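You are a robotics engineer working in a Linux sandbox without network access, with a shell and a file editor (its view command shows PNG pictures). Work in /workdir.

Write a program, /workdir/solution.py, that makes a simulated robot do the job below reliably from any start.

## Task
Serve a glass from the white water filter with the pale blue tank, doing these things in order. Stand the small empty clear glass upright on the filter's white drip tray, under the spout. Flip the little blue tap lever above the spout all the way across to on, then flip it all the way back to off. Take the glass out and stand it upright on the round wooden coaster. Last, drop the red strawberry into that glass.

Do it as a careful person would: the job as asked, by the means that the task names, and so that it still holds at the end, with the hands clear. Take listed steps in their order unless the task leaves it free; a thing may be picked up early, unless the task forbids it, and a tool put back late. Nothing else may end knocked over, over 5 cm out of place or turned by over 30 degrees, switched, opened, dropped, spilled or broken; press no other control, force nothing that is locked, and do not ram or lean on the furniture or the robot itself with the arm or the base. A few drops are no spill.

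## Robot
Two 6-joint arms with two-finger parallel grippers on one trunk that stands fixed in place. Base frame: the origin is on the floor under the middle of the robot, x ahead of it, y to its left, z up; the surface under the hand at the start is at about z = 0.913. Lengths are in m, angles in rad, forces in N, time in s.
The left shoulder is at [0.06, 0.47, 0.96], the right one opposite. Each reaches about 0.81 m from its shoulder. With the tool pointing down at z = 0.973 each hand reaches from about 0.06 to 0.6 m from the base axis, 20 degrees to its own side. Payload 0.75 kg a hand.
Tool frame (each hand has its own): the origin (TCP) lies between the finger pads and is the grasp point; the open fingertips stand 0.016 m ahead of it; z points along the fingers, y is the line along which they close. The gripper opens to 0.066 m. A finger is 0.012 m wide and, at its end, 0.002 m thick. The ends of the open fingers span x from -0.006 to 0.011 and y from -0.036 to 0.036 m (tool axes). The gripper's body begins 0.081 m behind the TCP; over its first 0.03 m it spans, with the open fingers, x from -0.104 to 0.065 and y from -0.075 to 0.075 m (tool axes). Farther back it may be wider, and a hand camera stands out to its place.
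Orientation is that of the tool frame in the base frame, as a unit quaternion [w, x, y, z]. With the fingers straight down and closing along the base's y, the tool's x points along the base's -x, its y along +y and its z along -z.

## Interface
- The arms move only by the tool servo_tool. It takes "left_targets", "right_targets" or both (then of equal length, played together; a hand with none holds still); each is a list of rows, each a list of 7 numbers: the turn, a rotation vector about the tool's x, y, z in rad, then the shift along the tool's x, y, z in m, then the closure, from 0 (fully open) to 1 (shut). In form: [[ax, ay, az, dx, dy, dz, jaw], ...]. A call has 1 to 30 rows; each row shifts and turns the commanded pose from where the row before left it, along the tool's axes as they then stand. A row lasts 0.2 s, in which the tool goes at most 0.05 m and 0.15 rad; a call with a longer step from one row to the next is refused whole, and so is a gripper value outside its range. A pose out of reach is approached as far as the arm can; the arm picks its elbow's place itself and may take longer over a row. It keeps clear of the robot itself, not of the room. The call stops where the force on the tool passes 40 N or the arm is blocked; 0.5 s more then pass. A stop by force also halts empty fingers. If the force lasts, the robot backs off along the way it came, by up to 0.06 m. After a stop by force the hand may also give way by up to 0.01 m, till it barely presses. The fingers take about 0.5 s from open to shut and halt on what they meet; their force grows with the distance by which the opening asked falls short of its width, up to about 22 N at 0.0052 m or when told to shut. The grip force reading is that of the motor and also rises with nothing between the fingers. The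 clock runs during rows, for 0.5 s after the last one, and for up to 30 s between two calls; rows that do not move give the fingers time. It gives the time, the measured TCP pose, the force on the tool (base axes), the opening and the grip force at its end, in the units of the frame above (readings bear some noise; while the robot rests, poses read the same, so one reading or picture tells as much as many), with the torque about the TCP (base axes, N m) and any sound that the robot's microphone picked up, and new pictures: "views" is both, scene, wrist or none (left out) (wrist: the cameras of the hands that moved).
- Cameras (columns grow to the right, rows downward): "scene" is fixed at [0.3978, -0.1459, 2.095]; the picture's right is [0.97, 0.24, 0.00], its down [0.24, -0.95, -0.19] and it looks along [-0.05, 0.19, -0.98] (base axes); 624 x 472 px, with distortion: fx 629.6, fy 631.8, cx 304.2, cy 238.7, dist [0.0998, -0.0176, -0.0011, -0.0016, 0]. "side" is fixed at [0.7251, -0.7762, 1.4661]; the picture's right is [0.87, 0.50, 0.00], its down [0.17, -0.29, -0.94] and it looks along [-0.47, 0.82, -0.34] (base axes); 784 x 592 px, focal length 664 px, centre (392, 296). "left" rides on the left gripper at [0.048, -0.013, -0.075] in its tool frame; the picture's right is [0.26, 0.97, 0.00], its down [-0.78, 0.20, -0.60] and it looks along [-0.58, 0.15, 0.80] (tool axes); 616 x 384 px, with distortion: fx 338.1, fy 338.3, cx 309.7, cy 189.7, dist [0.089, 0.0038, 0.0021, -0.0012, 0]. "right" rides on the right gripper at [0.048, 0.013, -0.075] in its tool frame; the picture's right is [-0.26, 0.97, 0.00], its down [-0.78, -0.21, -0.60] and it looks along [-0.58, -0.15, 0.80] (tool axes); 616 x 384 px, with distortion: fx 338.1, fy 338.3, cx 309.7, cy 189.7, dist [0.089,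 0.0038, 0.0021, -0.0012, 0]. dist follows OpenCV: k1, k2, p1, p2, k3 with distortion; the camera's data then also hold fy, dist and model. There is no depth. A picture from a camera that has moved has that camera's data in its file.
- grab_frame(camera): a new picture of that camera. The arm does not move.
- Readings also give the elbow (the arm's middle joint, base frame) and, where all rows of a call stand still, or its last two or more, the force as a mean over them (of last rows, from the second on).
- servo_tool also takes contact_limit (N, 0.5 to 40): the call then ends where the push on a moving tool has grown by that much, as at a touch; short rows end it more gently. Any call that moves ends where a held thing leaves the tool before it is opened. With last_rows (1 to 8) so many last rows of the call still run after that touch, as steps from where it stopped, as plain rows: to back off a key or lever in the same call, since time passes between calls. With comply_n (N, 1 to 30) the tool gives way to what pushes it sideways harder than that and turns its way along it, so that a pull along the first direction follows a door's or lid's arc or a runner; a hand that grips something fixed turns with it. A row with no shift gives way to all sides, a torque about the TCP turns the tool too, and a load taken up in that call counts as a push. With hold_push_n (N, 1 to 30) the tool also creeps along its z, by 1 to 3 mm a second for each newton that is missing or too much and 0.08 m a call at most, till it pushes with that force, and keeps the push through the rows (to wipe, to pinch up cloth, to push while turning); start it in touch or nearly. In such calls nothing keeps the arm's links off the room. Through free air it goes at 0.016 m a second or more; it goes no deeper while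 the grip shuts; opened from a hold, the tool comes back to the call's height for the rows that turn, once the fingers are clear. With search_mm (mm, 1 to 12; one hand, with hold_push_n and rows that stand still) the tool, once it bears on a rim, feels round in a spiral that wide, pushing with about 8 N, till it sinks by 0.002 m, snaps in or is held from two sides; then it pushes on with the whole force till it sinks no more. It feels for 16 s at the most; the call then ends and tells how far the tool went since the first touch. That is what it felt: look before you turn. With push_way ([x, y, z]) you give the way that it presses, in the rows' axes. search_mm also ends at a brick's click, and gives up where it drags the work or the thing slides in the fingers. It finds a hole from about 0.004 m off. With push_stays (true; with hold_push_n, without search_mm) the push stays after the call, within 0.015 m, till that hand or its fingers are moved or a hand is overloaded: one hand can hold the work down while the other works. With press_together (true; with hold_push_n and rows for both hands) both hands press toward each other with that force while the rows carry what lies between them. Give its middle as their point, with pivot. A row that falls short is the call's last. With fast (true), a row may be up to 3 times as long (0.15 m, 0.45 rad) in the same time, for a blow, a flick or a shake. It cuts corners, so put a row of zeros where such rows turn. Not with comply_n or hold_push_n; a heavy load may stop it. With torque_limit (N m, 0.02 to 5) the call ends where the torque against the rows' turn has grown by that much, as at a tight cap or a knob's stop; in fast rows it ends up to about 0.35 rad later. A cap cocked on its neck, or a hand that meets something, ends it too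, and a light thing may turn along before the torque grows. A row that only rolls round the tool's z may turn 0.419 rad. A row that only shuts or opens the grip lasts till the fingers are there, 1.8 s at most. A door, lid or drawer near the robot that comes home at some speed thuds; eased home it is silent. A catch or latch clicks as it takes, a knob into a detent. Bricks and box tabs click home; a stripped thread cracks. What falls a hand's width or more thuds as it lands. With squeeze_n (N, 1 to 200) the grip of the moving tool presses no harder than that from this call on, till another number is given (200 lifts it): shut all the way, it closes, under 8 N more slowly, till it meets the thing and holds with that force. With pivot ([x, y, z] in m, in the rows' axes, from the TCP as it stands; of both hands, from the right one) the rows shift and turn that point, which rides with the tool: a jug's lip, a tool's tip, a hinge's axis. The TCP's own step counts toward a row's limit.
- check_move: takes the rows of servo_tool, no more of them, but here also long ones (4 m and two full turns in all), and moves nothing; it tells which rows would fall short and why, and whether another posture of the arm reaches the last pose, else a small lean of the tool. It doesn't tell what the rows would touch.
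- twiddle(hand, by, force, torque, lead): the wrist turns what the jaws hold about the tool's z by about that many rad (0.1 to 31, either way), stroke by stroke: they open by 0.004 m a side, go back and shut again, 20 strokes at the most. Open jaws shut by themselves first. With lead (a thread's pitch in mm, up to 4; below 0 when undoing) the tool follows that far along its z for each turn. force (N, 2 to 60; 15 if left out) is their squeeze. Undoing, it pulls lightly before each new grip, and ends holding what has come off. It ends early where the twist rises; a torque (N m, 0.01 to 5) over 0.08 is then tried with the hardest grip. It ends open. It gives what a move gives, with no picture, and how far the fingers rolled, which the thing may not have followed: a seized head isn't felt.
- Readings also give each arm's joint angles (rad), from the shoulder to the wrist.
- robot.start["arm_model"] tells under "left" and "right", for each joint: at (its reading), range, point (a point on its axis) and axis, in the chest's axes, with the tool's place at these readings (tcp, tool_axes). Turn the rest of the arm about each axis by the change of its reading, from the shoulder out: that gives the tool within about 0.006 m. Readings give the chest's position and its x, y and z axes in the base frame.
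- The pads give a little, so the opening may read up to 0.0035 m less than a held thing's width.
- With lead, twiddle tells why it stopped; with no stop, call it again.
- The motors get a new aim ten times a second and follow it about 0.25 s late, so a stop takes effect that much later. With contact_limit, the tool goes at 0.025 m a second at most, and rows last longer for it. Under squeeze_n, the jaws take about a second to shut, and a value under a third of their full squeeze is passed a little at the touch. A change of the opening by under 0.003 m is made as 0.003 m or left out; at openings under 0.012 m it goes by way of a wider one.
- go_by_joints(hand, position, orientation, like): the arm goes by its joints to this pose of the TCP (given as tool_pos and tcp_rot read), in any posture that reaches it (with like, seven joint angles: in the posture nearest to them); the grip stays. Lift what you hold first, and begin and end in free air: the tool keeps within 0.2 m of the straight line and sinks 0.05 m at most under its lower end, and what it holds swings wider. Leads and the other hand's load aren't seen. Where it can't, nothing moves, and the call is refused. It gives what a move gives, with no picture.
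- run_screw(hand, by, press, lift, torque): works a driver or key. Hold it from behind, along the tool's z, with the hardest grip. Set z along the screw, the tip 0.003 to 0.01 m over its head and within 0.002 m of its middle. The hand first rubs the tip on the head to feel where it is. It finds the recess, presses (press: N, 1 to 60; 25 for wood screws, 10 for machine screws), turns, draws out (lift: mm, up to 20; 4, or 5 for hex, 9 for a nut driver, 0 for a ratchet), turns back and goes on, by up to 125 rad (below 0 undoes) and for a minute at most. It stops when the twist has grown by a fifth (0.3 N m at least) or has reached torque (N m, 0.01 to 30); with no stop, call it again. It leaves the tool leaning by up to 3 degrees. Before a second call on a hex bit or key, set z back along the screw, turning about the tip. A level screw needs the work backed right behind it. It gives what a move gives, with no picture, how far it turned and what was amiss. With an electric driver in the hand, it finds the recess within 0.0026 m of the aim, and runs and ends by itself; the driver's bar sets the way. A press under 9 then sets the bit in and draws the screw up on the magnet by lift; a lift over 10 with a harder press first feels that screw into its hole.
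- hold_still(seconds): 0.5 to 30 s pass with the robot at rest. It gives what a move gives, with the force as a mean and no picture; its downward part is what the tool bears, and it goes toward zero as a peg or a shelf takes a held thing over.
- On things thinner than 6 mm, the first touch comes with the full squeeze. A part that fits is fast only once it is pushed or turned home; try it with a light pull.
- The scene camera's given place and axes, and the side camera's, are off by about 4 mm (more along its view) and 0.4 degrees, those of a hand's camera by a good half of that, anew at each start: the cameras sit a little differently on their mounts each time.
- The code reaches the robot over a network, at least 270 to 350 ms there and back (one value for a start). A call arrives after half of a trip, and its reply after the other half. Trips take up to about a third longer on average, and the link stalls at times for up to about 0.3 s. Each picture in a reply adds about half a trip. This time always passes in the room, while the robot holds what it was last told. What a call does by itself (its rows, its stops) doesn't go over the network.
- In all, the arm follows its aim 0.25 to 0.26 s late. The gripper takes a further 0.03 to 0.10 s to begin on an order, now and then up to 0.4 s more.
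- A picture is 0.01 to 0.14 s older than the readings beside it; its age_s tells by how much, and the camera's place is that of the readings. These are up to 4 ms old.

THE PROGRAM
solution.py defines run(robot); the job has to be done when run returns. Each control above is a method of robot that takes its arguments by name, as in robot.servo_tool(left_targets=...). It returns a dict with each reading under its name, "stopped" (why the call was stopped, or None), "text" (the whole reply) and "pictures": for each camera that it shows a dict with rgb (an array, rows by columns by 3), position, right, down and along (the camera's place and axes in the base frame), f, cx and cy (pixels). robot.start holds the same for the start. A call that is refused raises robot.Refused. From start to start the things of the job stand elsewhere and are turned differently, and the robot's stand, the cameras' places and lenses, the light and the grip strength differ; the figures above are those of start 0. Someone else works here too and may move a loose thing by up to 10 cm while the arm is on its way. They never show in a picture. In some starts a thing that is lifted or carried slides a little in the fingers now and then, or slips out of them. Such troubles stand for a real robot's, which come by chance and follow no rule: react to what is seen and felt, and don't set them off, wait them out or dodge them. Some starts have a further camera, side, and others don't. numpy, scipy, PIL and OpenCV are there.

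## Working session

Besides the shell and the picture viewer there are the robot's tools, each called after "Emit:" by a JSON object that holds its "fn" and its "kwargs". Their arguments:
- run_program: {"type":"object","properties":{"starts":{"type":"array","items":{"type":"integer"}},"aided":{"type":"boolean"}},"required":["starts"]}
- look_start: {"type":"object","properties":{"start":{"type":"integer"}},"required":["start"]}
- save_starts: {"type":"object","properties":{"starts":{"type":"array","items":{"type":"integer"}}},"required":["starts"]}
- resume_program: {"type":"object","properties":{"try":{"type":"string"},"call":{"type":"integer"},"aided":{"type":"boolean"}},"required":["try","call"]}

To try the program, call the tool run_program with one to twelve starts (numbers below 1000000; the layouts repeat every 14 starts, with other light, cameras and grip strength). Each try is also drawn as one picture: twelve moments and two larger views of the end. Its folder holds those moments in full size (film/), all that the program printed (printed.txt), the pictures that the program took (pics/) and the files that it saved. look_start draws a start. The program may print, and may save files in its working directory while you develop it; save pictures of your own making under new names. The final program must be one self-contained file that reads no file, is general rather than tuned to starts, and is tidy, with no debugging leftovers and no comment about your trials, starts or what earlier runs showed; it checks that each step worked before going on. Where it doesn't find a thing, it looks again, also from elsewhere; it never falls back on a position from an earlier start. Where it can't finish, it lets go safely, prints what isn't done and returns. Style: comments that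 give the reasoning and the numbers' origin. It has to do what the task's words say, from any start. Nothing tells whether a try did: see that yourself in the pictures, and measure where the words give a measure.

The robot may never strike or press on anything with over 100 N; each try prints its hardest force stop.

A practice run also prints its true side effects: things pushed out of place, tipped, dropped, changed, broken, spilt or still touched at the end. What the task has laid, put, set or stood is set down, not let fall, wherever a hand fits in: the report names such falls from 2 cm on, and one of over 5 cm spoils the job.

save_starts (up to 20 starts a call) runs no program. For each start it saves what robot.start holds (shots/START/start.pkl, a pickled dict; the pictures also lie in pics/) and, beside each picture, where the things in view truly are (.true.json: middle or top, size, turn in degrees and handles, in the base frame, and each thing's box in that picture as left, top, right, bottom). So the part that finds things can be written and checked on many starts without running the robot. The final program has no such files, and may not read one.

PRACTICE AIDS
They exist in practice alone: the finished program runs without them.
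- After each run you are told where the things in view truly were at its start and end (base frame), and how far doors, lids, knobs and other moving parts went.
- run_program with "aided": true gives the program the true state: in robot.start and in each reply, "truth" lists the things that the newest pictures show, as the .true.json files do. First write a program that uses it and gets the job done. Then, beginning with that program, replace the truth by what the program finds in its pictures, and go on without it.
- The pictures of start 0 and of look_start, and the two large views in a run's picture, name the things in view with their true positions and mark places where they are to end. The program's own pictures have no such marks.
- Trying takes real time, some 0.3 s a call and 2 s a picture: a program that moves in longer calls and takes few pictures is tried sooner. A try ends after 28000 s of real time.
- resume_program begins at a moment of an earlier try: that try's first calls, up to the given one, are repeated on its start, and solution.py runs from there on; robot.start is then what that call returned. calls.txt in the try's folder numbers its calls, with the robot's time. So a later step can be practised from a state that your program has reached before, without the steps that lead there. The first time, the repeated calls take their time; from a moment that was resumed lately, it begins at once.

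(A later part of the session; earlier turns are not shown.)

```bash
cd /workdir; cat src/f_plan.py; sed -n 1,270p src/g_job.py
```

```text
# ---------------------------------------------------------------------------------- planning

def hand_balls(side, width):
    """Balls that fill the hand, as rows of x, y, z and radius in the tool frame; fingertips first."""
    finger = np.array([[3, 3, 9, 7], [2, 8, -10, 12], [11, 13, -35, 12], [-15, 16, -35, 13],
                       [13, 22, -62, 18], [-20, 22, -62, 18]]) / 1000 + (0, width / 2, 0, 0)
    fingers = np.stack([finger, finger * (1, -1, 1, 1)], 1).reshape(-1, 4)
    rail = [[x, y, -102, 24] for x in (-14, 8) for y in (-54, 0, 54)]
    camera = [[53, -14 if side == "left" else 14, -82, 12]]
    housing = [[-88, y, -117, 26] for y in (-10, 10)] + [[-55, 0, -118, 18]]
    wrist = [[0, 0, -150, 36], [0, 0, -200, 36]]
    return np.vstack([fingers, np.array(rail + camera + housing + wrist) / 1000])


def box_gap(points, low, high):
    out = np.maximum(np.array(low) - points, points - np.array(high))
    return np.linalg.norm(np.maximum(out, 0), axis=-1) + np.minimum(out.max(-1), 0)


def cylinder_gap(points, foot, radius, height):
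    out = np.stack([np.linalg.norm(points[..., :2] - foot[:2], axis=-1) - radius,
                    points[..., 2] - foot[2] - height], -1)
    return np.linalg.norm(np.maximum(out, 0), axis=-1) + np.minimum(out.max(-1), 0)


class Thing:
    """A loose, round thing.  `foot` is the middle of its underside, or None while it is lost."""

    def __init__(self, name, radius, height, shape=cylinder, colour=None):
        self.name, self.radius, self.height = name, radius, height
        self.shape, self.colour = shape, colour
        self.foot = None
        self.seen_at = None  # where it was last held or clearly seen
        self.not_at = []  # places where a wrist camera has looked for it in vain
        self.tried_from = []  # hands and yaws of the attempts to get at it

    def was_seen_at(self, place):
        return self.seen_at is not None and apart(place, self.seen_at) < 0.008

    def lose(self):
        self.not_at.append(self.foot)
        self.foot = None

    def outline(self, foot=None):
        return self.shape(self.foot if foot is None else foot, self.radius, self.height)

    def balls(self):
        """Balls that about fill it, with its foot as the origin."""
        small = 0.012
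        centres = [ring(6) * (self.radius - small) + UP * z for z in (small, self.height - small)]
        return np.c_[np.vstack(centres), np.full(12, small)]


class Grip:
    """A way of holding a thing.  Its stations are the place of the thing's foot and the hand's yaw."""

    def __init__(self, hand, thing, dip, offset, opening):
        """`offset` leads from the TCP to the foot: ahead, to the left and up."""
        self.hand, self.thing, self.dip, self.opening = hand, thing, dip, opening
        self.offset = np.array(offset, float)
        self.taken_from = None
        self.unseen = 0  # pictures in a row that did not show how the thing sits in the hand

    def pose(self, station, back=0.0):
        """The hand's pose at a station, or `back` before it on the way in.

        The way in is steeper than the fingers, which keeps the thing in the camera's view."""
        yaw, slope = station[3], self.dip + 15 * DEG
        away = back * np.array([-np.cos(slope), 0, np.sin(slope)])
        return aim(yaw, self.dip), station[:3] + rot_z(yaw) @ (away - self.offset)

    def station(self):
        """The station at which the hand truly is."""
        axes, position = self.hand.true_pose()
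        yaw = np.arctan2(axes[0, 1], -axes[1, 1])
        return np.r_[position + axes @ aim(0, self.dip).T @ self.offset, yaw]

    def holds_at(self, foot):
        """Take note of where the thing truly sits in the hand."""
        axes, position = self.hand.true_pose()
        self.offset = aim(0, self.dip) @ axes.T @ (foot - position)

    def load(self):
        balls = self.thing.balls()
        return np.c_[(balls[:, :3] + self.offset) @ aim(0, self.dip), balls[:, 3]]


class Room:
    """What is known to stand on the counter, and how near a hand would come to it."""

    CLUTTER_TOP = COUNTER_Z + 0.19  # heights are not seen from above: take that of a tall jug
    WAY_IN = 0.13  # a hand is steered by its camera from this far before a thing

    def __init__(self):
        self.filter = self.counter = None
        self.glass = Thing("glass", GLASS_R, GLASS_H)
        self.coaster = Thing("coaster", COASTER_R, COASTER_Z - COUNTER_Z, colour=woodiness)
        self.berry = Thing("strawberry", BERRY_R, BERRY_H, ellipsoid, redness)

    def things(self, but=None):
        return [t for t in (self.glass, self.coaster, self.berry) if t.foot is not None and t.name != but]

    def outlines(self):
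        tank = self.filter.to_room(cylinder(TANK_FOOT, TANK_R, TANK_H))
        return [tank, *map(self.filter.corners, FILTER_BOXES), *(t.outline() for t in self.things())]

    def hide_spout(self, view):
        """Mark the spout as hiding what is behind it, with 1.5 mm to spare on every side."""
        for part in ("spout", "nozzle"):
            low, high = FILTER_BOXES[part]
            view.hide(self.filter.to_room(box_corners(np.add(low, -0.0015), np.add(high, 0.0015))), 2)

    def tray_gap(self, points):
        """How far points lie beside the filter's foot, as seen from above."""
        low, high = FILTER_BOXES["tray"]
        return box_gap(self.filter.to_own(points)[..., :2], low[:2], high[:2])

    def support(self, points):
        """The height of what a thing would stand on at these points."""
        level = np.where(self.tray_gap(points) < 0, TRAY_Z, COUNTER_Z)
        if self.coaster.foot is None:
            return level
        on_coaster = np.linalg.norm((points - self.coaster.foot)[..., :2], axis=-1) < COASTER_R
        return np.where(on_coaster, COASTER_Z, level)

    def free_spots(self, thing):
        """Places on the bare counter, within reach of both hands, where a thing may be put by."""
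        spots = lattice((330, -210, 0), (505, 210, 0), 35) + UP * COUNTER_Z
        gaps = [self.tray_gap(spots)] + [self.counter.grid.value(gap, spots) - 0.015
                                         for gap in (self.counter.clutter_gap, self.counter.edge_gap)]
        gaps += [cylinder_gap(spots, t.foot, t.radius, t.height) for t in self.things(thing.name)]
        return list(spots[np.min(gaps, axis=0) > GLASS_R + 0.02])

    def bears_glass(self, place):
        """Whether the glass would stand level here, well away from any edge."""
        return (np.ptp(self.support(place + ring(24) * (GLASS_BASE_R + 0.008))) == 0
                and self.counter.grid.value(self.counter.edge_gap, place) > 0.05)

    # ------------------------------------------------------------------------------ costs

    def crowding(self, poses, balls, but=None, low_balls=0, margin=0.0):
        """Cost of each pose for coming near things; infinite where a ball would touch one.

        The first `low_balls` are meant to come close to what they are over."""
        axes, positions = poses
        centres, radii = positions[:, None] + np.einsum("nij,bj->nbi", axes, balls[:, :3]), balls[:, 3]
        own = self.filter.to_own(centres)
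        gaps = [(box_gap(own, *box), 0.022, part == "tray")
                for part, box in FILTER_BOXES.items() if part != but]
        gaps += [(cylinder_gap(centres, t.foot, t.radius, t.height), 0.03, t is self.coaster)
                 for t in self.things(but)]
        gaps += [(cylinder_gap(own, TANK_FOOT, TANK_R, TANK_H), 0.022, False),
                 (centres[..., 2] - COUNTER_Z, 0.025, True)]
        cost = 0
        for gap, wanted, flat in gaps:
            gap = (gap - radii)[:, low_balls if flat else 0:].min(1)
            cost = cost + np.where(gap < 0.003, np.inf, 3 * ramp(gap, wanted + margin, 0) ** 2)
        # The clutter's outlines are too wide rather than too narrow, so they only cost.
        beside = self.counter.grid.value(self.counter.clutter_gap, centres)
        gap = (np.hypot(beside, np.maximum(centres[..., 2] - self.CLUTTER_TOP, 0)) - radii).min(1)
        return cost + 12 * ramp(gap, 0.04 + margin, -0.03) ** 2

    def costs(self, grip, poses, loaded=False):
        """Cost of each pose, and the side of its stop that the wrist's roll is on there."""
        poses = tuple(np.array(part) for part in zip(*poses))
        load = grip.load() if loaded else np.zeros((0, 4))
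        balls = np.vstack([load, hand_balls(grip.hand.side, grip.opening)])
        joints = grip.hand.joints_for(*poses)
        return (grip.hand.strain(joints) + self.crowding(poses, balls, grip.thing.name, len(load) + 4),
                np.sign(joints[:, 5]))

    def ways_in(self, grip, foot, yaws=np.arange(-100, 101, 10) * DEG):
        """The yaws from which the grip can be brought to a place, as (cost, yaw, side), best first."""
        backs = 0, 0.03, 0.07, self.WAY_IN
        poses = [grip.pose(np.r_[foot, yaw], back) for yaw in yaws for back in backs]
        costs, sides = (a.reshape(len(yaws), -1) for a in self.costs(grip, poses))
        costs = np.where(np.ptp(sides, axis=1) == 0, costs.max(1), np.inf)
        # A new attempt should see the thing from another side.
        costs += [0.6 * grip.thing.tried_from.count((grip.hand.side, yaw)) for yaw in yaws]
        return sorted(way for way in zip(costs, yaws, sides[:, 0]) if way[0] < np.inf)

    def route(self, grip, start, end):
        """The cheapest way to carry between stations, straight or by a corner: (cost, stations)."""
        rises = (0, 0.03, 0.06) if abs(end[2] - start[2]) > 0.03 else (0,)
        best = np.inf, None
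        for shift in itertools.product((0, -0.05, -0.1, -0.16, 0.05, 0.1), (0, -0.07, 0.07), rises, [0]):
            corners = np.array([start, (start + end) / 2 + shift, end])
            lengths = np.linalg.norm(np.diff(corners, axis=0) * (1, 1, 1, 0.15), axis=1)
            if 3 * lengths.sum() >= best[0]:
                continue
            path = np.vstack([np.linspace(a, b, int(length / 0.012) + 2)[1:]
                              for a, b, length in zip(corners, corners[1:], lengths)])
            costs, sides = self.costs(grip, [grip.pose(station) for station in path], True)
            cost = 3 * lengths.sum() + costs.max() / 2 + costs.mean()
            if cost < best[0] and np.ptp(sides) == 0:
                best = cost, path
        return best

    def passage(self, hand, start, end):
        """Postures to swing through to the posture `end`, the shoulder drawn back as need be."""
        options = []
        for lift in np.array([0, 15, 30, 45]) * DEG:
            back = np.array([0, -lift, 0, 0, 0, 0])
            corners = [start, start + back, end + back, end] if lift else [start, end]
            # Legs are kept short so that the robot has no room to choose a way of its own.
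            path = [q for a, b in zip(corners, corners[1:])
                    for q in np.linspace(a, b, int(abs(b - a).max() / 1.1) + 2)[1:]]
            poses = [hand.pose(q) for a, b in zip(corners, corners[1:]) for q in np.linspace(a, b, 25)]
            costs = self.crowding(tuple(np.array(part) for part in zip(*poses)),
                                  hand_balls(hand.side, OPEN_WIDTH), margin=0.04)
            options.append((np.minimum(costs, 50).max() + np.minimum(costs, 50).mean() + 2 * lift, path))
        return min(options, key=lambda option: option[0])[1]


def pairings(here, there):
    """Pairs of ways in that the wrist can join without passing its stop, as (cost, yaw, yaw)."""
    return sorted((cost_a + cost_b + 0.2 * abs(yaw_a - yaw_b), yaw_a, yaw_b)
                  for cost_a, yaw_a, side_a in here for cost_b, yaw_b, side_b in there
                  if side_a == side_b)


# ---------------------------------------------------------------------------------- the job

WORK_MIDDLE = np.array([0.42, 0, COUNTER_Z])  # of the part of the counter that the hands reach
GRIP_DEPTH = 0.022  # the fingers hold the glass this far under its rim
CARRY_Z = (TRAY_Z + FILTER_BOXES["nozzle"][0][2] - GLASS_H) / 2  # as clear of tray as of nozzle
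LEVER_GAP = 0.020  # the fingers' opening round the lever: room to go in, and little idle travel
BERRY_SQUEEZE = 4  # newtons; soft fruit dents from about 7


class Job:
    def __init__(self, robot):
        self.robot, self.room = robot, Room()
        self.hands = [Hand(robot, side) for side in ("left", "right")]
        self.grip = None  # the grip with which a hand is at a thing, or holds it
        self.holding = False
        self.flipped_on = False
        self.overhead = None  # the picture that the map is made from
        self.glass_guesses = []
        self.lever = Thing("lever", 0.005, 0.023)

    # ------------------------------------------------------------------------------ looking

    def picture(self, camera):
        view = View(self.robot.grab_frame(camera=camera)["pictures"][camera])
        for hand in self.hands:
            axes, position = hand.true_pose()
            for *centre, radius in hand_balls(hand.side, hand.width()):
                view.hide(ellipsoid(position + axes @ centre - UP * radius, radius, 2 * radius), 6)
        return view

    def look(self, hand):
        return hand.look(self.room.counter, self.room.outlines())

    def survey(self):
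        """Map the counter from above, and find the filter and whatever is lost."""
        room = self.room
        for hand in self.hands:
            self.park(hand)
        view = self.overhead = self.picture("scene")
        others = (self.picture(camera) for camera in self.robot.start["pictures"])
        found = (find_filter(v) for v in itertools.chain([view], others))
        room.filter = next(filter(None, found), room.filter)
        if room.filter is None:
            raise Trouble("no camera shows the water filter")
        self.glance(view)
        room.counter = Counter(view, room.outlines())
        self.glass_guesses = self.guess_glass(view)
        if room.glass.foot is None and not room.glass.not_at and self.glass_guesses:
            room.glass.foot = self.glass_guesses[0]
            room.counter = Counter(view, room.outlines())

    def glance(self, view):
        """Bring the coaster and the strawberry up to date from the overhead picture."""
        for thing in (self.room.coaster, self.room.berry):
            places = find_outline(view, thing.colour, thing.outline(WORK_MIDDLE), WORK_MIDDLE, 0.55, 0.002, 4)
            ranked = [(score * roundness(view, foot + UP * thing.height / 2, thing.radius)
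                       * 0.7 ** sum(apart(foot, place) < 0.02 for place in thing.not_at), *foot)
                      for score, foot in places if foot[0] < 0.75]
            score, *foot = max(ranked, default=(0,))
            # Only a clear sight overrules what is known: an arm or the glass may be over the thing.
            if score > (0.25 if thing.foot is None else 0.45):
                if thing.foot is None or apart(foot, thing.foot) > 0.012:
                    thing.foot = np.array(foot)
                    thing.seen_at = thing.foot if score > 0.45 else thing.seen_at

    def guess_glass(self, view):
        """Where the overhead picture shows a rim over bare counter; a wrist camera has to confirm it."""
        room, grid = self.room, work_grid(0.0015)
        points = grid.points(COUNTER_Z)
        bare = ((grid.x < 0.72) & (room.tray_gap(points) > 0.02)
                & (room.counter.grid.value(room.counter.clutter_gap, points) > 0.02)
                & (room.counter.grid.value(room.counter.edge_gap, points) > 0.025))
        # The thick base shows as a disc that is paler than the counter round it.
        grey = np.log(grid.plan(view, COUNTER_Z + 0.008)[0].min(2) + 10)
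        base = ramp(grid.disc_mean(grey, 0, 0.018) - grid.disc_mean(grey, 0.026, 0.042), 0, 0.15)
        # Among the appliances at the back and the sides, much else is round and clear.
        remote = ramp(grid.distance(WORK_MIDDLE), 0.2, 0.45)
        scores = (ring_scores(view, grid, COUNTER_Z + GLASS_H) + 0.1 * base - 0.15 * remote) * bare
        for place in room.glass.not_at:
            scores[grid.distance(place) < 0.02] *= 0.7
        return [foot for score, foot in grid.peaks(scores, COUNTER_Z, 3, 0.06) if score > 0.15]

    def glass_sightings(self, view, near, reach):
        """What looks most like the glass within `reach` and right at `near`, as (score, foot)."""
        room = self.room
        room.hide_spout(view)
        grid = Grid.around(near, reach + 0.035, 0.001)
        support = room.support(grid.points(COUNTER_Z))
        within = grid.distance(near) <= reach
        for level in np.unique(support[within]):
            z = level + GLASS_H
            rings = ring_scores(view, grid, z) * (within & (support == level))
            tops = [top for _, top in grid.peaks(rings, z, 2, 0.01)]
            if level == room.support(near):
                tops.append(at_height(near, z))
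            for top in tops:
                edges, middle = fit_rim(view, top)
                top = view.on_level(view.pixels(middle), z)[0]  # the level is surer than the rim's size
                ring_score = rings[grid.distance(top) < 0.002].max(initial=0)
                yield (2 * ring_score + 3 * edges + flanks(view, top - UP * GLASS_H)) / 6, top - UP * GLASS_H

    def colour_sightings(self, thing, view, near, reach):
        """The same for the coaster or the strawberry, which are told by colour and outline."""
        room, free = self.room, view.free
        if thing is room.berry and room.glass.foot is not None:
            # Little else can show pink on the glass's floor, so a faint patch will do there.
            floor = room.glass.foot + UP * 0.008
            score, foot = find_outline(view, pinkness, thing.outline(floor), floor, 0.015, 0.001)[0]
            yield score + 0.25, foot
        if thing is room.coaster and room.glass.foot is not None:  # water takes the wood's colour away
            view.free = free.copy()
            view.hide(cylinder(room.glass.foot, GLASS_BASE_R, GLASS_H, GLASS_R), 2)
        near = at_height(near, COUNTER_Z if thing is room.coaster else room.support(near))
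        best = find_outline(view, thing.colour, thing.outline(near), near, reach, 0.0015)[0][1]
        for foot in (best, near):  # once more, for the outline depends on the place
            yield find_outline(view, thing.colour, thing.outline(foot), foot, 0.008, 0.0007)[0]
        view.free = free

    def spot(self, thing, view, near, reach=0.13):
        """The thing's foot if a wrist picture shows it within `reach`, which allows for a shove.

        In full view the glass scores about 0.7 and the others 0.8; chance gives 0.4 and 0.5."""
        if thing is self.room.glass:
            least, sightings = 0.5, self.glass_sightings(view, near, reach)
        else:
            least, sightings = 0.62, self.colour_sightings(thing, view, near, reach)
        # Where it was last seen, it need not show as well as it must to be found anew.
        score, *foot = max((score * (1.25 if thing.was_seen_at(foot) else 1), *foot)
                           for score, foot in sightings)
        if score > 1.12 * least:
            thing.seen_at = np.array(foot)
        return np.array(foot) if score > least else None

    def follow(self, thing, view):
        """Find the thing again in a wrist picture and tell how far it has moved."""
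        foot = self.spot(thing, view, thing.foot)
        if foot is None:
            thing.lose()
            raise Trouble(f"the {thing.name} is not where it was")
        before, thing.foot = thing.foot, foot
        return apart(foot, before)

    def filter_has_moved(self):
        """Whether its body and tank lie otherwise in the overhead picture than at the survey.

        In place, the two pictures correlate by 0.99; a shift of 10 mm takes that under 0.9."""
        view = self.picture("scene")
        points = self.room.filter.to_room(lattice((50, -110, 0), (240, 110, 0), 3) + UP * SPOUT_TOP)[None]
        shown = view.sample(view.free, points) > 250
        before, now = (view.sample(v.rgb, points)[shown].ravel() for v in (self.overhead, view))
        return len(now) > 0 and np.corrcoef(before, now)[0, 1] < 0.9

    def follow_tray(self, view):
        """Place the filter by the dark ring round its grille, if the picture shows that."""
        place = self.room.filter
        grid = Grid.around(place.origin, GRILLE_R + 0.025, 0.001)
        scores = ring_scores(view, grid, TRAY_Z, GRILLE_R) * (grid.distance(place.origin) < 0.015)
        score, middle = grid.peaks(scores, 0, 1, 0)[0]
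        if score > 0.35:
            place.origin = middle
        return score > 0.35

    def locate(self, thing):
        """If the thing is lost, look for it: from above, then with a wrist camera place by place."""
        room = self.room
        if thing.foot is not None:
            return
        self.survey()
        places = [*([] if thing.seen_at is None else [thing.seen_at]),
                  *(self.glass_guesses if thing is room.glass else []), *thing.not_at[-1:],
                  self.under_spout(),
                  *((x, y) for x in (0.36, 0.54) for y in (0, -0.18, 0.18, -0.36, 0.36))]
        for place in places:
            if thing.foot is not None:
                return
            place = at_height(place, COUNTER_Z)
            # From 0.2 m the camera takes in a wide patch, and the hand stays above an unseen glass.
            poses = [(grip, grip.pose(np.r_[place, yaw], 0.2))
                     for grip in self.grips(room.glass) for yaw in np.arange(-90, 91, 15) * DEG]
            costs = [room.costs(grip, [pose])[0][0] for grip, pose in poses]
            grip, pose = poses[np.argmin(costs)]
            if min(costs) < 4:
                self.travel(grip.hand, pose)
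                thing.foot = self.spot(thing, self.look(grip.hand), place, 0.16)
        if thing.foot is None:
            raise Trouble(f"no camera shows the {thing.name}")

    # ------------------------------------------------------------------------------ getting about

    def withdraw(self):
        """Back off from the thing that a hand is at, the way it came."""
        grip, self.grip = self.grip, None
        if grip is not None:
            station = grip.station()
            grip.hand.move(grip.pose(station, 0.03), look=False)
            grip.hand.move(grip.pose(station, 0.11), step=0.025, look=not grip.hand.jaw)
            if grip.hand.jaw:  # open fingers leave the camera the widest view
                grip.hand.set_fingers(OPEN_WIDTH, look=True)

    def swing(self, hand, joints):
        self.withdraw()
        if abs(joints - hand.read_joints()).max() > 3 * DEG:
            for posture in self.room.passage(hand, hand.read_joints(), joints):
                hand.swing(posture)

    def park(self, hand):
        self.swing(hand, hand.home)

    def travel(self, hand, pose):
        """Bring a hand to a pose in free air, with the other one out of its way."""
        for other in self.hands:
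            if other is not hand:
                self.park(other)
        self.swing(hand, hand.joints(*pose) - hand.joint_errors())

    def come_near(self, grip, yaw, find):
        """Bring a hand to where it sees the thing; `find` tells how far a picture shifts it."""
        hand, thing = grip.hand, grip.thing
        thing.tried_from.append((hand.side, yaw))
        self.travel(hand, grip.pose(np.r_[thing.foot, yaw], self.room.WAY_IN))
        view = self.look(hand)
        shift = find(view)
        if not view.matched:
            raise Trouble("the wrist picture does not match the counter")
        if shift > 0.025 or not self.room.ways_in(grip, thing.foot, [yaw]):
            raise Trouble(f"the {thing.name} is not quite where it was thought to be")
        if abs(hand.width() - grip.opening) > 0.003:
            hand.set_fingers(grip.opening)
        self.grip = grip

    def close_in(self, yaw, find, backs, side_tolerance):
        """Bring the fingers round the thing by way of these distances, looking at each."""
        grip, hand, thing = self.grip, self.grip.hand, self.grip.thing
        for back in backs:
            for _ in range(3):
                hand.move(grip.pose(np.r_[thing.foot, yaw], back))
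                if find(self.look(hand)) > 0.01:
                    raise Trouble(f"the {thing.name} has moved")
                goal = grip.pose(np.r_[thing.foot, yaw], back)[1]
                miss = abs((hand.true_pose()[1] - goal) @ rot_z(yaw))
                # Far out there is time to make up for a miss in the next step.
                if (miss < np.array([0.003, side_tolerance, 0.003]) + 0.1 * back).all():
                    break
            if miss.max() > 0.006 + 0.1 * back:
                raise Trouble(f"the hand does not get to the {thing.name}")

    # ------------------------------------------------------------------------------ carrying

    def grips(self, thing):
        """The ways of holding a thing.  Only flat ones pass under the spout; steep ones reach near."""
        if thing is self.room.glass:
            return [Grip(hand, thing, dip * DEG, (0.004, 0, GRIP_DEPTH - GLASS_H), OPEN_WIDTH)
                    for hand in self.hands for dip in (25, 30, 35, 45)]
        # The fruit's middle goes 6 mm ahead of the TCP, which keeps the fingertips off the counter.
        return [Grip(hand, thing, dip, 0.006 * aim(0, dip)[:, 2] - UP * BERRY_H / 2, 0.052)
                for hand in self.hands for dip in np.array([50, 60, 75]) * DEG]

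    def lifted(self, thing, foot, yaw):
        """The station from which a carry starts or at which it ends."""
        if thing is self.room.glass:
            return np.r_[foot[:2], CARRY_Z, yaw]
        return np.r_[foot + UP * 0.035, yaw]

    def plan(self, thing, start, end):
        """The best way for one hand to take a thing from start to end: (cost, grip, yaw, yaw)."""
        room = self.room
        options = [(*pair, grip) for grip in self.grips(thing)
                   for pair in pairings(room.ways_in(grip, start), room.ways_in(grip, end))[:3]]
```

```bash
cd /workdir; sed -n 270,660p src/g_job.py
```

```text
                   for pair in pairings(room.ways_in(grip, start), room.ways_in(grip, end))[:3]]
        best = np.inf, None, None, None
        for cost, yaw, end_yaw, grip in sorted(options, key=lambda option: option[0])[:10]:
            if cost < best[0]:
                cost += room.route(grip, self.lifted(thing, start, yaw), self.lifted(thing, end, end_yaw))[0]
                if cost < best[0]:
                    best = cost, grip, yaw, end_yaw
        return best

    def relay_spot(self, thing, end):
        """A free spot at which the thing can change hands or grips on its way: (cost, spot)."""
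        room, grips = self.room, self.grips(thing)
        ends = [[room.ways_in(grip, place)[:8] for grip in grips] for place in (thing.foot, end)]
        options = []
        for spot in room.free_spots(thing):
            ways = [room.ways_in(grip, spot) for grip in grips]
            options.append((sum(min((pair[0] for a, b in zip(side, ways) for pair in pairings(a, b)[:1]),
                                    default=np.inf) for side in ends)
                            + 3 * (apart(thing.foot, spot) + apart(spot, end)), spot))
        spots = [spot for cost, spot in sorted(options, key=lambda option: option[0])[:4] if cost < np.inf]
        return min(((self.plan(thing, thing.foot, spot)[0] + self.plan(thing, spot, end)[0], spot)
                    for spot in spots), key=lambda option: option[0], default=(np.inf, None))

    def pick(self, grip, yaw):
        hand, thing = grip.hand, grip.thing
        is_glass = thing is self.room.glass
        backs = (0.095, 0.068, 0.045, 0.028, 0.013, 0) if is_glass else (0.085, 0.05, 0.022, 0)
        find = functools.partial(self.follow, thing)
        self.come_near(grip, yaw, find)
        self.close_in(yaw, find, backs, 0.0015 if is_glass else 0.003)
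        grip.taken_from = thing.foot
        grip.holds_at(thing.foot)
        grip.offset[1] = 0  # the fingers centre it
        if is_glass:  # 12 mm under its width gives the full squeeze
            hand.set_fingers(2 * GLASS_R - 0.012, look=True)
        else:
            hand.set_fingers(0, BERRY_SQUEEZE, look=True)
        self.holding = True
        self.check_hold(self.look(hand))
        thing.tried_from = []

    def still_held(self):
        """Whether the fingers stand as wide as the thing; their pads give by some millimetres."""
        return abs(self.grip.hand.width() + 0.004 - 2 * self.grip.thing.radius) < 0.0055

    def check_hold(self, view):
        """See that the thing is still in the fingers, and where it sits there."""
        grip, thing = self.grip, self.grip.thing
        if not self.still_held():
            raise Trouble(f"the {thing.name} is not in the fingers")
        station = grip.station()
        if thing is self.room.glass:
            self.room.hide_spout(view)
            rim = station[:3] + UP * GLASS_H
            edges, middle = fit_rim(view, rim, lattice((-4, -4, -12), (4, 4, 4), 0.8))
            if edges < 0.56:  # it may have slid far: down, and out towards the fingertips
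                far = fit_rim(view, rim, lattice((-6, -2.4, -44), (24, 2.4, 4), 0.8) @ rot_z(station[3]).T)
                edges, middle = far if far[0] > 0.56 else (edges, middle)
            # Chance fits reach 0.5, so a weaker one counts only where the rim was expected.
            if edges > (0.45 if np.linalg.norm(middle - rim) < 0.004 else 0.54):
                grip.holds_at(middle - UP * GLASS_H)
                grip.unseen = 0
            elif apart(rim, self.under_spout()) > 0.06:  # nearer, the spout hides most of the rim
                grip.unseen += 1
        thing.foot = thing.seen_at = grip.station()[:3]

    def hold_is_poor(self):
        """Whether the glass hangs by the last of its rim or by the fingertips, or sits who knows how."""
        ahead, _, up = self.grip.offset
        return self.grip.thing is self.room.glass and (
            up + GLASS_H < 0.005 or ahead > 0.014 or self.grip.unseen > 1)

    def go_with_load(self, stations, **options):
        grip = self.grip
        grip.hand.move(*(grip.pose(station) for station in stations), **options)
        grip.thing.foot = grip.station()[:3]
        view = self.look(grip.hand)
        self.check_hold(view)
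        return view

    def carry(self, target, yaw, watch=None, any_hold=False):
        """Take what is held to above `target()` in short legs; `watch` sees each leg's picture."""
        room, grip, thing = self.room, self.grip, self.grip.thing
        for _ in range(6):
            planned, offset, here = target(), grip.offset, grip.station()
            start = self.lifted(thing, thing.foot, here[3]) if here[2] < CARRY_Z - 0.004 else here
            path = room.route(grip, start, self.lifted(thing, planned, yaw))[1]
            for _, other, _ in room.ways_in(grip, planned)[:12] if path is None else []:
                if path is None:
                    yaw, path = other, room.route(grip, start, self.lifted(thing, planned, other))[1]
            if path is None:
                raise Trouble(f"this grip does not get the {thing.name} to its place")
            for leg in [[start]] + np.array_split(path, (len(path) + 3) // 4):
                if self.hold_is_poor() and not any_hold:
                    raise Trouble("the glass has slid in the fingers")
                view = self.go_with_load(leg, step=0.015)
                if watch:
                    watch(view)
                # If the place has moved, or the thing hangs lower, the way has to be planned anew.
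                if apart(target(), planned) > 0.012 or grip.offset[2] < offset[2] - 0.007:
                    break
            else:
                return yaw
        raise Trouble(f"the {thing.name} does not get to its place")

    def set_down(self, place, yaw):
        """Lower the held thing until what is under it stops the hand, and let go."""
        grip, place = self.grip, at_height(place, self.room.support(place))
        for height in (0.005, -0.004, -0.008, -0.012, -0.016):
            self.go_with_load([np.r_[place + UP * height, yaw]], step=0.005, in_air=height > 0)
            if height < 0 and grip.thing.foot[2] > place[2] + height + 0.0025:
                break
        grip.thing.foot = at_height(grip.thing.foot, place[2])
        self.holding = False
        grip.hand.set_fingers(grip.opening)
        self.withdraw()
        view = self.look(grip.hand)
        self.follow(grip.thing, view)
        return view

    def fetch(self, thing, target, watch=None):
        """Pick the thing up and bring it over `target()`, by way of a free spot if need be."""
        self.withdraw()
        self.locate(thing)
        self.glance(self.picture("scene"))
        cost, grip, yaw, end_yaw = self.plan(thing, thing.foot, target())
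        relay_cost, spot = self.relay_spot(thing, target()) if cost > 5 else (np.inf, None)
        if relay_cost + 2 < cost:
            _, grip, yaw, end_yaw = self.plan(thing, thing.foot, spot)
            self.pick(grip, yaw)
            self.set_down(spot, self.carry(lambda: spot, end_yaw))
            cost, grip, yaw, end_yaw = self.plan(thing, thing.foot, target())
        if grip is None:
            raise Trouble(f"no hand gets the {thing.name} to its place")
        self.pick(grip, yaw)
        return self.carry(target, end_yaw, watch)

    def put_by(self):
        """Put down what is held: the strawberry where it came from, the glass as near by as can be."""
        room, grip = self.room, self.grip
        here = grip.station()
        if grip.thing is room.berry:
            spot = grip.taken_from
        elif room.bears_glass(here[:3]):
            return self.set_down(here[:3], here[3])
        else:
            spots = [spot for spot in room.free_spots(grip.thing) if room.ways_in(grip, spot)]
            spot = min([*spots, grip.taken_from], key=lambda spot: apart(spot, here))
        return self.set_down(spot, self.carry(lambda: spot, here[3], any_hold=True))

    def recover(self):
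        """After trouble: put down what is held and back off."""
        grip = self.grip
        if self.holding and self.still_held():
            try:
                self.put_by()
            except Trouble:
                if self.holding and self.still_held():
                    self.set_down(grip.station()[:3], grip.station()[3])
        if self.holding:  # it has slipped out: see where it has got to
            self.holding, fell_from, grip.thing.foot = False, grip.thing.foot, None
            grip.hand.set_fingers(grip.opening)
            self.withdraw()
            grip.thing.foot = self.spot(grip.thing, self.look(grip.hand), fell_from)
        self.withdraw()

    # ------------------------------------------------------------------------------ the steps

    def under_spout(self):
        return at_height(self.room.filter.origin, TRAY_Z)

    def glass_is_at(self, place, tolerance):
        foot = self.room.glass.foot
        return foot is not None and apart(foot, place) < tolerance

    def glass_to_tray(self):
        # The stream is 14 mm across at most and the glass 53 mm inside: 12 mm off leaves room.
        if not self.glass_is_at(self.under_spout(), 0.012):
            seen = []
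            yaw = self.fetch(self.room.glass, self.under_spout,
                             lambda view: seen.append(self.follow_tray(view)))
            if not any(seen[-3:]) and self.filter_has_moved():  # a bright camera burns the ring out
                self.recover()
                self.survey()
                raise Trouble("the tray is not where it was")
            self.set_down(self.under_spout(), yaw)
            self.check_under_spout()

    def check_under_spout(self):
        if not self.glass_is_at(self.under_spout(), 0.012):
            raise Trouble("the glass does not stand under the spout")

    def see_lever(self, view, reach=0.018):
        """Which way the lever leans, or None.  Its place also tells the filter's, within `reach`."""
        room, place = self.room, self.room.filter
        # The spout's white top gives the colour of the light.
        top = np.mgrid[-0.01:0.06:0.005, -0.014:0.015:0.007, SPOUT_TOP:SPOUT_TOP + 1].T[0]
        light = np.percentile(view.sample(view.rgb, place.to_room(top)), 80, axis=(0, 1)) + 20
        # A part of the lever would fit any lean, so all of it has to show.
        fits = {state: find_outline(view, lambda rgb: blueness(rgb * light.mean() / light),
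                                    place.lever(state), place.origin, reach, 0.0004, shown=0.95)[0]
                for state in LEVER_LEANS}
        state = max(fits, key=lambda state: fits[state][0])
        score, origin = fits[state]
        if score < 0.62:
            return None
        if self.glass_is_at(place.origin, GRILLE_R):  # it rides along when the filter slides
            room.glass.foot = room.glass.foot + origin - place.origin
        place.origin = origin
        self.lever.foot = place.to_room(LEVER_PIVOT + (0.015 * LEVER_LEANS[state], 0, 0))
        return state

    def follow_lever(self, view):
        before = self.lever.foot
        if self.see_lever(view) is None:
            raise Trouble("the lever is not to be seen")
        return apart(before, self.lever.foot)

    def reach_lever(self):
        """Put the fingers round the lever's top from the side, and give the hand's yaw."""
        room, place = self.room, self.room.filter
        self.lever.foot = place.to_room(LEVER_PIVOT + (0.005, 0, 0))
        # Nearly square to the lever's way: a slanting finger would slide off it.
        yaws = place.yaw + np.array([-82, -76, -70, 70, 76, 82]) * DEG
        grips = [Grip(hand, self.lever, dip * DEG, (0, 0, -0.017), LEVER_GAP)
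                 for hand in self.hands for dip in (25, 30, 35)]
        ways = [(*way, grip) for grip in grips
                for way in room.ways_in(grip, place.to_room(LEVER_PIVOT + (0.013, 0, 0)), yaws)]
        if not ways:
            raise Trouble("no hand gets to the lever")
        _, yaw, _, grip = min(ways, key=lambda way: way[0])

        def follow_both(view):
            moved = self.follow_lever(view)
            if not self.flipped_on:
                self.follow(room.glass, view)
                self.check_under_spout()
            return moved

        self.come_near(grip, yaw, follow_both)
        self.close_in(yaw, follow_both, [0.07], 0.003)
        self.close_in(yaw, self.follow_lever, (0.035, 0.015, 0), 0.003)
        return yaw

    def flip_lever(self, yaw, state):
        """Pinch the lever, roll it over to `state`, let go and see that it has snapped home.

        A plain push takes nearly the force that slides the whole filter, and the finger can ride
        over the lever's top.  A pinch holds on, and turns the lever by a pair of forces."""
        grip, hand, place = self.grip, self.grip.hand, self.room.filter
        way = place.axes[:, 0] * np.sign(LEVER_LEANS[state])
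        miss = np.zeros(3)  # friction holds the arm back alike each time, so a new try aims beyond
        for roll in np.array([17, 21, 21]) * DEG:  # the lever itself leans by 19 degrees
            axes, position = grip.pose(np.r_[place.to_room(LEVER_PIVOT) + way * 0.006, yaw])
            hand.jaw = 1.0
            hand.move((turn(np.cross(UP, way) * roll) @ axes, position - miss), step=0.02, in_air=False,
                      end_width=LEVER_GAP)
            # The lever's two ends lie 13 mm apart: a shorter reach cannot take one for the other.
            seen = self.see_lever(self.look(hand), 0.008)
            miss = np.clip(miss + hand.true_pose()[1] - position, -0.005, 0.005)
            if seen is None or np.linalg.norm(grip.station()[:3] - self.lever.foot) > 0.008:
                seen = self.regain_lever(yaw)
            if seen == state:
                return
        raise Trouble(f"the lever does not go to {state}")

    def regain_lever(self, yaw):
        """Back off till the lever shows, go round it again and tell which way it leans.

        This takes as few moves as it can, for the water may be running."""
        grip = self.grip
        for back in (0.025, 0.06):
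            grip.hand.move(grip.pose(grip.station(), 0.02), grip.pose(np.r_[self.lever.foot, yaw], back),
                           step=0.02)
            seen = self.see_lever(self.look(grip.hand))
            if seen is not None:
                self.close_in(yaw, self.follow_lever, [0.02, 0] if back > 0.03 else [0], 0.003)
                return seen
        raise Trouble("the lever is not to be seen")

    def work_lever(self):
        if not self.flipped_on:
            self.glass_to_tray()
        yaw = self.reach_lever()
        grip, hand = self.grip, self.grip.hand
        if not self.flipped_on:
            self.flip_lever(yaw, "on")
            self.flipped_on = True
        # The glass would be full in some 11 s.  Checking and flipping back take a third of that.
        self.flip_lever(yaw, "off")
        hand.move(grip.pose(np.r_[self.lever.foot, yaw]), look=False)
        self.withdraw()
        if self.see_lever(self.look(hand)) != "off":
            raise Trouble("the lever is not seen to be off")

    def on_coaster(self):
        return at_height(self.room.coaster.foot, COASTER_Z)

    def watch_coaster(self, view):
        """Follow the coaster while the glass is on its way; near it, it has to show."""
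        room = self.room
        foot = self.spot(room.coaster, view, room.coaster.foot)
        if foot is not None:
            room.coaster.foot = foot
        return foot is not None

    def glass_to_coaster(self):
        room = self.room
        self.locate(room.coaster)
        # The coaster's radius is 19 mm more than the glass's.
        if not self.glass_is_at(room.coaster.foot, 0.014):
            seen = []
            yaw = self.fetch(room.glass, self.on_coaster, lambda view: seen.append(self.watch_coaster(view)))
            if not any(seen[-2:]):
                room.coaster.lose()
                raise Trouble("the coaster is not where it was")
            self.watch_coaster(self.set_down(room.coaster.foot, yaw))
            if not self.glass_is_at(room.coaster.foot, 0.014):
                raise Trouble("the glass does not stand well on the coaster")

    def over_glass(self):
        """Where the strawberry is let go: just in the glass's mouth, the fingertips over its rim."""
        return self.room.glass.foot + UP * (GLASS_H - 0.003)

    def watch_glass(self, view):
        """Follow the glass while the strawberry is on its way; the fruit hides a part of the rim."""
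        room = self.room
        view.hide(room.berry.outline(), 6)
        foot = self.spot(room.glass, view, room.glass.foot, 0.02)
        if foot is not None:
            room.glass.foot = foot
        return foot is not None

    def berry_to_glass(self):
        room = self.room
        self.glass_to_coaster()
        self.locate(room.berry)
        if self.glass_is_at(room.berry.foot, GLASS_R):
            return
        yaw = self.fetch(room.berry, self.over_glass)
        hand = self.grip.hand
        # From this far short of the glass, most of its rim shows beyond the fruit.
        short = self.over_glass() + UP * 0.025 - heading(yaw) * 0.04
        if not self.watch_glass(self.go_with_load([np.r_[short, yaw]])):
            room.glass.lose()
            raise Trouble("the glass is not where it was")
        self.go_with_load([np.r_[self.over_glass() + UP * height, yaw] for height in (0.014, 0)])
        self.holding, room.berry.foot = False, None
        hand.set_fingers(0.042)
        self.withdraw()
        view = self.look(hand)
        self.follow(room.glass, view)
        room.berry.foot = self.spot(room.berry, view, room.glass.foot)
        if room.berry.foot is None or not self.glass_is_at(room.berry.foot, GLASS_R):
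            raise Trouble("the strawberry is not seen in the glass")


def run(robot):
    job = Job(robot)
    steps = [("find the things", job.survey),
             ("stand the glass on the tray", job.glass_to_tray),
             ("flip the lever on and off", job.work_lever),
             ("stand the glass on the coaster", job.glass_to_coaster),
             ("drop the strawberry into the glass", job.berry_to_glass)]
    tries = 0
    while steps and tries < 8:
        name, step = steps[0]
        try:
            job.recover()
            step()
            steps, tries = steps[1:], 0
        except Trouble as trouble:
            print(f"Trying to {name}: {trouble}.")
            tries += 1
    for hand in job.hands:
        try:
            job.recover()
            job.park(hand)
        except Trouble as trouble:
            print(f"Trying to clear the {hand.side} hand: {trouble}.")
    print("Not done: " + "; ".join(name for name, _ in steps) + "." if steps else "Done.")
```

```bash
cd /workdir; cat dev/trace.py; cat dev/tr.sh; for r in runs/027_*; do echo $r; W=400 dev/tr.sh $(basename $r) | grep -E '^#[0-9]+ go_with_load.*\| glass' | cut -c1-300; done
```

```text
import pickle, sys, time, traceback
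np.set_printoptions(suppress=True, precision=1, linewidth=200)
_LOG=[]; _T=open('trace.txt','w')
def _p(*a): print(*a,file=_T,flush=True)
def _tr(h,name):
    for t in h.reply.get('truth',[]) or []:
        if t['name']==name: return t
def _wrap(cls,name,after=None,before=None):
    f=getattr(cls,name)
    def g(*a,**k):
        if before: before(*a,**k)
        r=f(*a,**k)
        if after: after(r,*a,**k)
        return r
    setattr(cls,name,g)
def _mv(self,*poses,**k): self._goal=poses[-1]
def _look(v,job,h):
    A,p=h.true_pose(); rep=h.reply; goal=getattr(h,'_goal',None); h._goal=None; r=job.room
    who='<'.join(f.name for f in traceback.extract_stack()[-3:-9:-1] if f.name not in('g','run','<lambda>','<module>','_run_code','_run_module_as_main'))
    _LOG.append(dict(tag=who,side=h.side,key=int(v.rgb.sum()),position=v.position,axes=v.axes,lens=v.lens,dist=v.dist,free=v.free.copy()>0,pose=(A,p),width=h.width(),truth=rep.get('truth'),filter=(r.filter.origin,r.filter.yaw),glass=r.glass.foot,coaster=r.coaster.foot,berry=r.berry.foot,holding=job.holding))
    _LOG[-1]['free']=np.packbits(_LOG[-1]['free'])
    s='' if goal is None else f'miss {(p-goal[1])*1e3} {np.linalg.norm(turn_vector(A@goal[0].T))/DEG:.1f}'
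    _p(f'#{len(_LOG)-1} {who} {h.side[0]} t{rep["clock"]:.0f}','' if v.matched else 'NOMATCH',f'p {np.round(p*1e3).astype(int)} err {h.error[:3]/DEG}{h.error[3:]*1e3}',s,f'F{np.linalg.norm(rep[h.side+"_force"]):.0f} w{h.width()*1e3:.1f}/{rep[h.side+"_gripper_force"]:.0f}',rep.get('heard') or '',(_tr(h,'water filter tap') or {}).get('now','') if 'lever' in who else '')
_wrap(Hand,'move',before=_mv); _wrap(Job,'look',after=_look)
_last={}
def _note(name):
    f=globals()[name]
    def g(*a,**k):
        r=f(*a,**k); _last.setdefault(name,[]).append(r); return r
    globals()[name]=g
_note('fit_rim'); _note('find_outline')
def _clear(*a,**k): _last.clear()
def _d(a,b): return None if a is None else (a-b)[:2]*1e3
def _sight(name):
    f=getattr(Job,name)
    def g(j,*a):
        r=list(f(j,*a)); near=a[-2]; j._q=sorted(((round(float(q),2),round(apart(x,near)*1e3)) for q,x in r),reverse=True); j._q=[j._q[0]]+[x for x in j._q if abs(x[1]-j._q[0][1])>4][:1]; return r
    setattr(Job,name,g)
_sight('glass_sightings'); _sight('colour_sightings')
_wrap(Job,'spot',after=lambda r,j,t,v,near,*a:_p('   ',t.name,_d(r,near),j._q))
_wrap(Job,'filter_has_moved',after=lambda r,j:_p('    filter moved',r))
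_wrap(Job,'see_lever',before=_clear,after=lambda r,j,v,*a:_p('    lever',r,[round(x[0][0],2) for x in _last['find_outline']],j.room.filter.origin*1e3))
_wrap(Job,'check_hold',before=_clear,after=lambda r,j,v:_last and _p('    hold',*[round(x[0],2) for x in _last['fit_rim']],j.grip.offset*1e3,'foot',j.room.glass.foot*1e3))
_wrap(Job,'follow_tray',after=lambda r,j,v:_p('    tray',r,j.room.filter.origin*1e3))
_wrap(Job,'pick',before=lambda j,g,yaw:_p('PICK',g.thing.name,g.hand.side,round(g.dip/DEG),round(yaw/DEG),g.thing.foot*1e3))
_wrap(Job,'carry',before=lambda j,t,yaw,*a,**k:_p('CARRY',t()*1e3,round(yaw/DEG)))
_wrap(Job,'survey',after=lambda r,j:_p('SURVEY',j.room.filter.origin*1e3,round(j.room.filter.yaw/DEG,1),[(t.name,t.foot*1e3) for t in j.room.things()]))
_wrap(Hand,'swing',before=lambda h,q:_p('  swing',h.side[0],np.round(q/DEG).astype(int)))
_Tinit=Trouble.__init__
def _ti(self,*a): _Tinit(self,*a); _p('TROUBLE',*a)
Trouble.__init__=_ti
_run=run
def run(robot):
    try: _run(robot)
    finally: pickle.dump(_LOG,open('log.pkl','wb'))
#!/bin/bash
# usage: tr.sh run [from [to]]  : compact trace
sed -E 's/err \[[^]]*\]\[[^]]*\]//; s/ +/ /g; s/\[ /[/g; s/<[a-z_<]*//; s/array//g' /workdir/runs/$1*/trace.txt | grep -v '^ swing' | awk '/^ /{printf " |%s",$0;next}{printf "\n%s",$0}' | sed -n "${2:-1},${3:-\$}p" | cut -c1-${W:-190}
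runs/027_start31
#57 go_with_load r t178 p [520 -165 1047] miss [0. -0.4 -1.2] 0.2 F21 w27.5/3  | glass [0.1 0.5] [(0.53, 1), (0.22, 23)]
runs/027_start33
#80 go_with_load r t257 p [340 -195 1048] miss [-0.2 0.6 0.4] 0.4 F17 w26.5/3  | glass [-0.5 -0.4] [(0.52, 1), (0.33, 8)]
runs/027_start34
#100 go_with_load r t287 p [306 -301 1048] miss [-0. -2.2 0.4] 0.2 F13 w27.3/3  | glass [-0.8 -0.4] [(0.55, 1), (0.23, 23)]
runs/027_start35
#93 go_with_load r t280 p [346 -124 1046] miss [1.6 -1.1 0.3] 0.3 F17 w28.1/2  | glass [-1.6 -1.5] [(0.48, 2), (0.26, 21)]
runs/027_start36
#57 go_with_load r t187 p [291 -163 1050] miss [0.6 -1.7 1.3] 0.7 F15 w27.1/3  | glass [-0.2 -0.9] [(0.61, 1), (0.31, 20)]
runs/027_start37
#75 go_with_load r t242 p [315 -113 1046] miss [1.5 -0.5 -0.3] 0.4 F15 w27.2/4  | glass [-0.4 -0. ] [(0.53, 0), (0.35, 20)]
runs/027_start38
#58 go_with_load r t182 p [274 -140 1048] miss [0.4 -1.1 1. ] 0.4 F15 w26.5/4  | glass [-0.1 -1.7] [(0.61, 2), (0.22, 22)]
runs/027_start39
runs/027_start40
#99 go_with_load r t301 p [332 -219 1047] miss [1.6 -3.3 -0.4] 0.3 F15 w27.7/4  | glass [-1.5 1.2] [(0.54, 2), (0.21, 22)]
runs/027_start41
#61 go_with_load r t181 p [259 -292 1047] miss [1.5 -0.9 2.1] 0.4 F12 w26.7/3  | glass [0.9 -0.2] [(0.62, 1), (0.25, 22)]
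runs/027_start59
#57 go_with_load r t172 p [517 -171 1046] miss [1.9 -1.7 -1.8] 0.5 F22 w27.7/3  | glass [-1.5 -1.1] [(0.57, 2)]
runs/027_start67
#72 go_with_load r t232 p [440 -208 1047] miss [1.2 -3.4 0.8] 0.5 F20 w27.9/3  | glass [-0.6 0.2] [(0.59, 1), (0.28, 21)]
```

```bash
cd /workdir; W=220 dev/tr.sh 027_start35 60 100; cat runs/027_start35/printed.txt
```

```text
#52 close_in l t167 p [360 138 935] miss [1.4 -0.9 0.6] 0.5 F5 w52.1/0  | strawberry [-0.3 -0.3] [(0.88, 0), (0.25, 364)]
#53 pick l t170 p [359 138 932] F4 w28.1/2 
CARRY [365. 35. 913.] -100
#54 go_with_load l t171 p [361 137 969] miss [2.6 -0.7 1.5] 1.1 F11 w28.1/3 
#55 go_with_load l t174 p [362 101 967] miss [0.2 2.8 -1.7] 0.4 F16 w28.1/3 
#56 go_with_load l t176 p [364 70 968] miss [0.6 1.9 -1.1] 0.9 F17 w28.1/2 
#57 go_with_load l t178 p [365 39 969] miss [-0.3 1.1 -0.8] 1.0 F19 w28.1/2 
#58 go_with_load l t180 p [365 37 939] miss [-1. -1.6 -0.9] 0.5 F8 w28.1/3 
#59 go_with_load l t182 p [365 38 931] miss [-0.8 -0.7 0.1] 0.4 F8 w28.1/2 
TROUBLE stopped in row 1 (left hand): the held thing left the tool; the commanded pose is now the measured one
CARRY [357.7 135.1 913. ] -100
#60 go_with_load l t186 p [368 37 980] miss [3.2 -0.3 13.3] 1.7 F10 w25.4/3 
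#61 go_with_load l t188 p [364 74 976] miss [1.5 -4.4 7.7] 1.7 F19 w25.4/4 
#62 go_with_load l t190 p [361 105 973] miss [0.3 -3. 4.2] 1.2 F18 w25.4/3 
#63 go_with_load l t193 p [358 137 972] miss [-0.2 -1.8 1.8] 0.8 F17 w25.4/4 
#64 go_with_load l t196 p [360 137 950] miss [1.7 -1.3 9.4] 1.6 F8 w25.4/4 
#65 go_with_load l t198 p [359 139 934] miss [0.4 0. 3.1] 0.4 F6 w25.4/4 
#66 set_down l t204 p [364 186 1038] miss [-1.8 1.8 4.6] 1.2 F10 w65.5/0  | strawberry [-1. 0.4] [(0.88, 1), (0.25, 301)]
PICK strawberry left 50 -100 [357.2 135.5 913. ]
#67 come_near l t208 p [365 194 1046] F17 w65.5/0  | strawberry [0.2 0.2] [(0.87, 1), (0.25, 303)]
#68 close_in l t212 p [365 177 1007] miss [0.9 1.9 -5. ] 1.6 F9 w51.6/0  | strawberry [-0.3 -0.3] [(0.88, 0), (0.25, 319)]
#69 close_in l t214 p [362 161 977] miss [0.7 1.4 -3. ] 1.0 F8 w51.6/0  | strawberry [0.2 0.2] [(0.87, 1), (0.25, 332)]
#70 close_in l t216 p [360 148 954] miss [0.1 -0. -1. ] 0.5 F8 w51.6/0  | strawberry [-0.3 -0.3] [(0.87, 0), (0.25, 348)]
#71 close_in l t217 p [357 140 936] miss [-0.3 0.7 1.2] 0.2 F8 w51.6/0  | strawberry [0.2 0.2] [(0.88, 0), (0.25, 369)]
#72 pick l t220 p [357 139 932] F4 w27.8/3 
CARRY [365. 35. 913.] -100
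#73 go_with_load l t222 p [356 142 957] miss [-0.7 2.2 -10.5] 1.9 F10 w27.8/3 
#74 go_with_load l t224 p [363 102 967] miss [2.5 3. -1.9] 0.4 F16 w27.8/3 
#75 go_with_load l t226 p [364 71 968] miss [1.5 1.9 -1.6] 0.9 F17 w27.8/3 
#76 go_with_load l t228 p [364 42 967] miss [-1.6 2.8 -3.3] 1.4 F18 w27.8/3 
#77 go_with_load l t231 p [366 39 938] miss [-0.1 -0.1 -3.1] 0.9 F8 w27.8/3 
#78 go_with_load l t233 p [366 40 931] miss [-0.2 0.5 -0.7] 0.4 F10 w27.8/3 
#79 go_with_load l t234 p [366 39 931] miss [-0.1 -0.2 3.2] 0.4 F17 w27.8/3 
#80 set_down l t240 p [373 84 1029] miss [-1.3 0.2 -0.4] 1.7 F10 w66.0/0  | strawberry [0.4 0.4] [(0.88, 1), (0.25, 194)]
PICK strawberry right 50 20 [365.4 35.1 913. ]
#81 come_near r t253 p [309 19 1043] F9 w66.0/0  | strawberry [-0.3 -0.3] [(0.84, 0), (0.25, 185)]
#82 close_in r t256 p [326 21 1011] miss [-1.5 -0.3 -0.2] 0.5 F7 w52.1/0  | strawberry [-0.3 -0.3] [(0.83, 1), (0.25, 185)]
#83 close_in r t258 p [342 25 979] miss [0.3 -0.8 -1.1] 0.7 F7 w52.1/0  | strawberry [0.4 -0.3] [(0.84, 0), (0.25, 187)]
#84 close_in r t260 p [353 30 954] miss [0.1 0.4 -0.9] 0.4 F8 w52.1/0  | strawberry [0.2 0.2] [(0.85, 1), (0.25, 196)]
#85 close_in r t262 p [361 33 933] miss [-0.9 -0.1 -1.6] 0.6 F5 w52.1/0  | strawberry [-0.3 0.4] [(0.85, 1), (0.25, 208)]
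#86 pick r t265 p [362 33 931] F7 w28.1/2 
Trying to drop the strawberry into the glass: stopped in row 1 (left hand): the held thing left the tool; the commanded pose is now the measured one.
Done.
```

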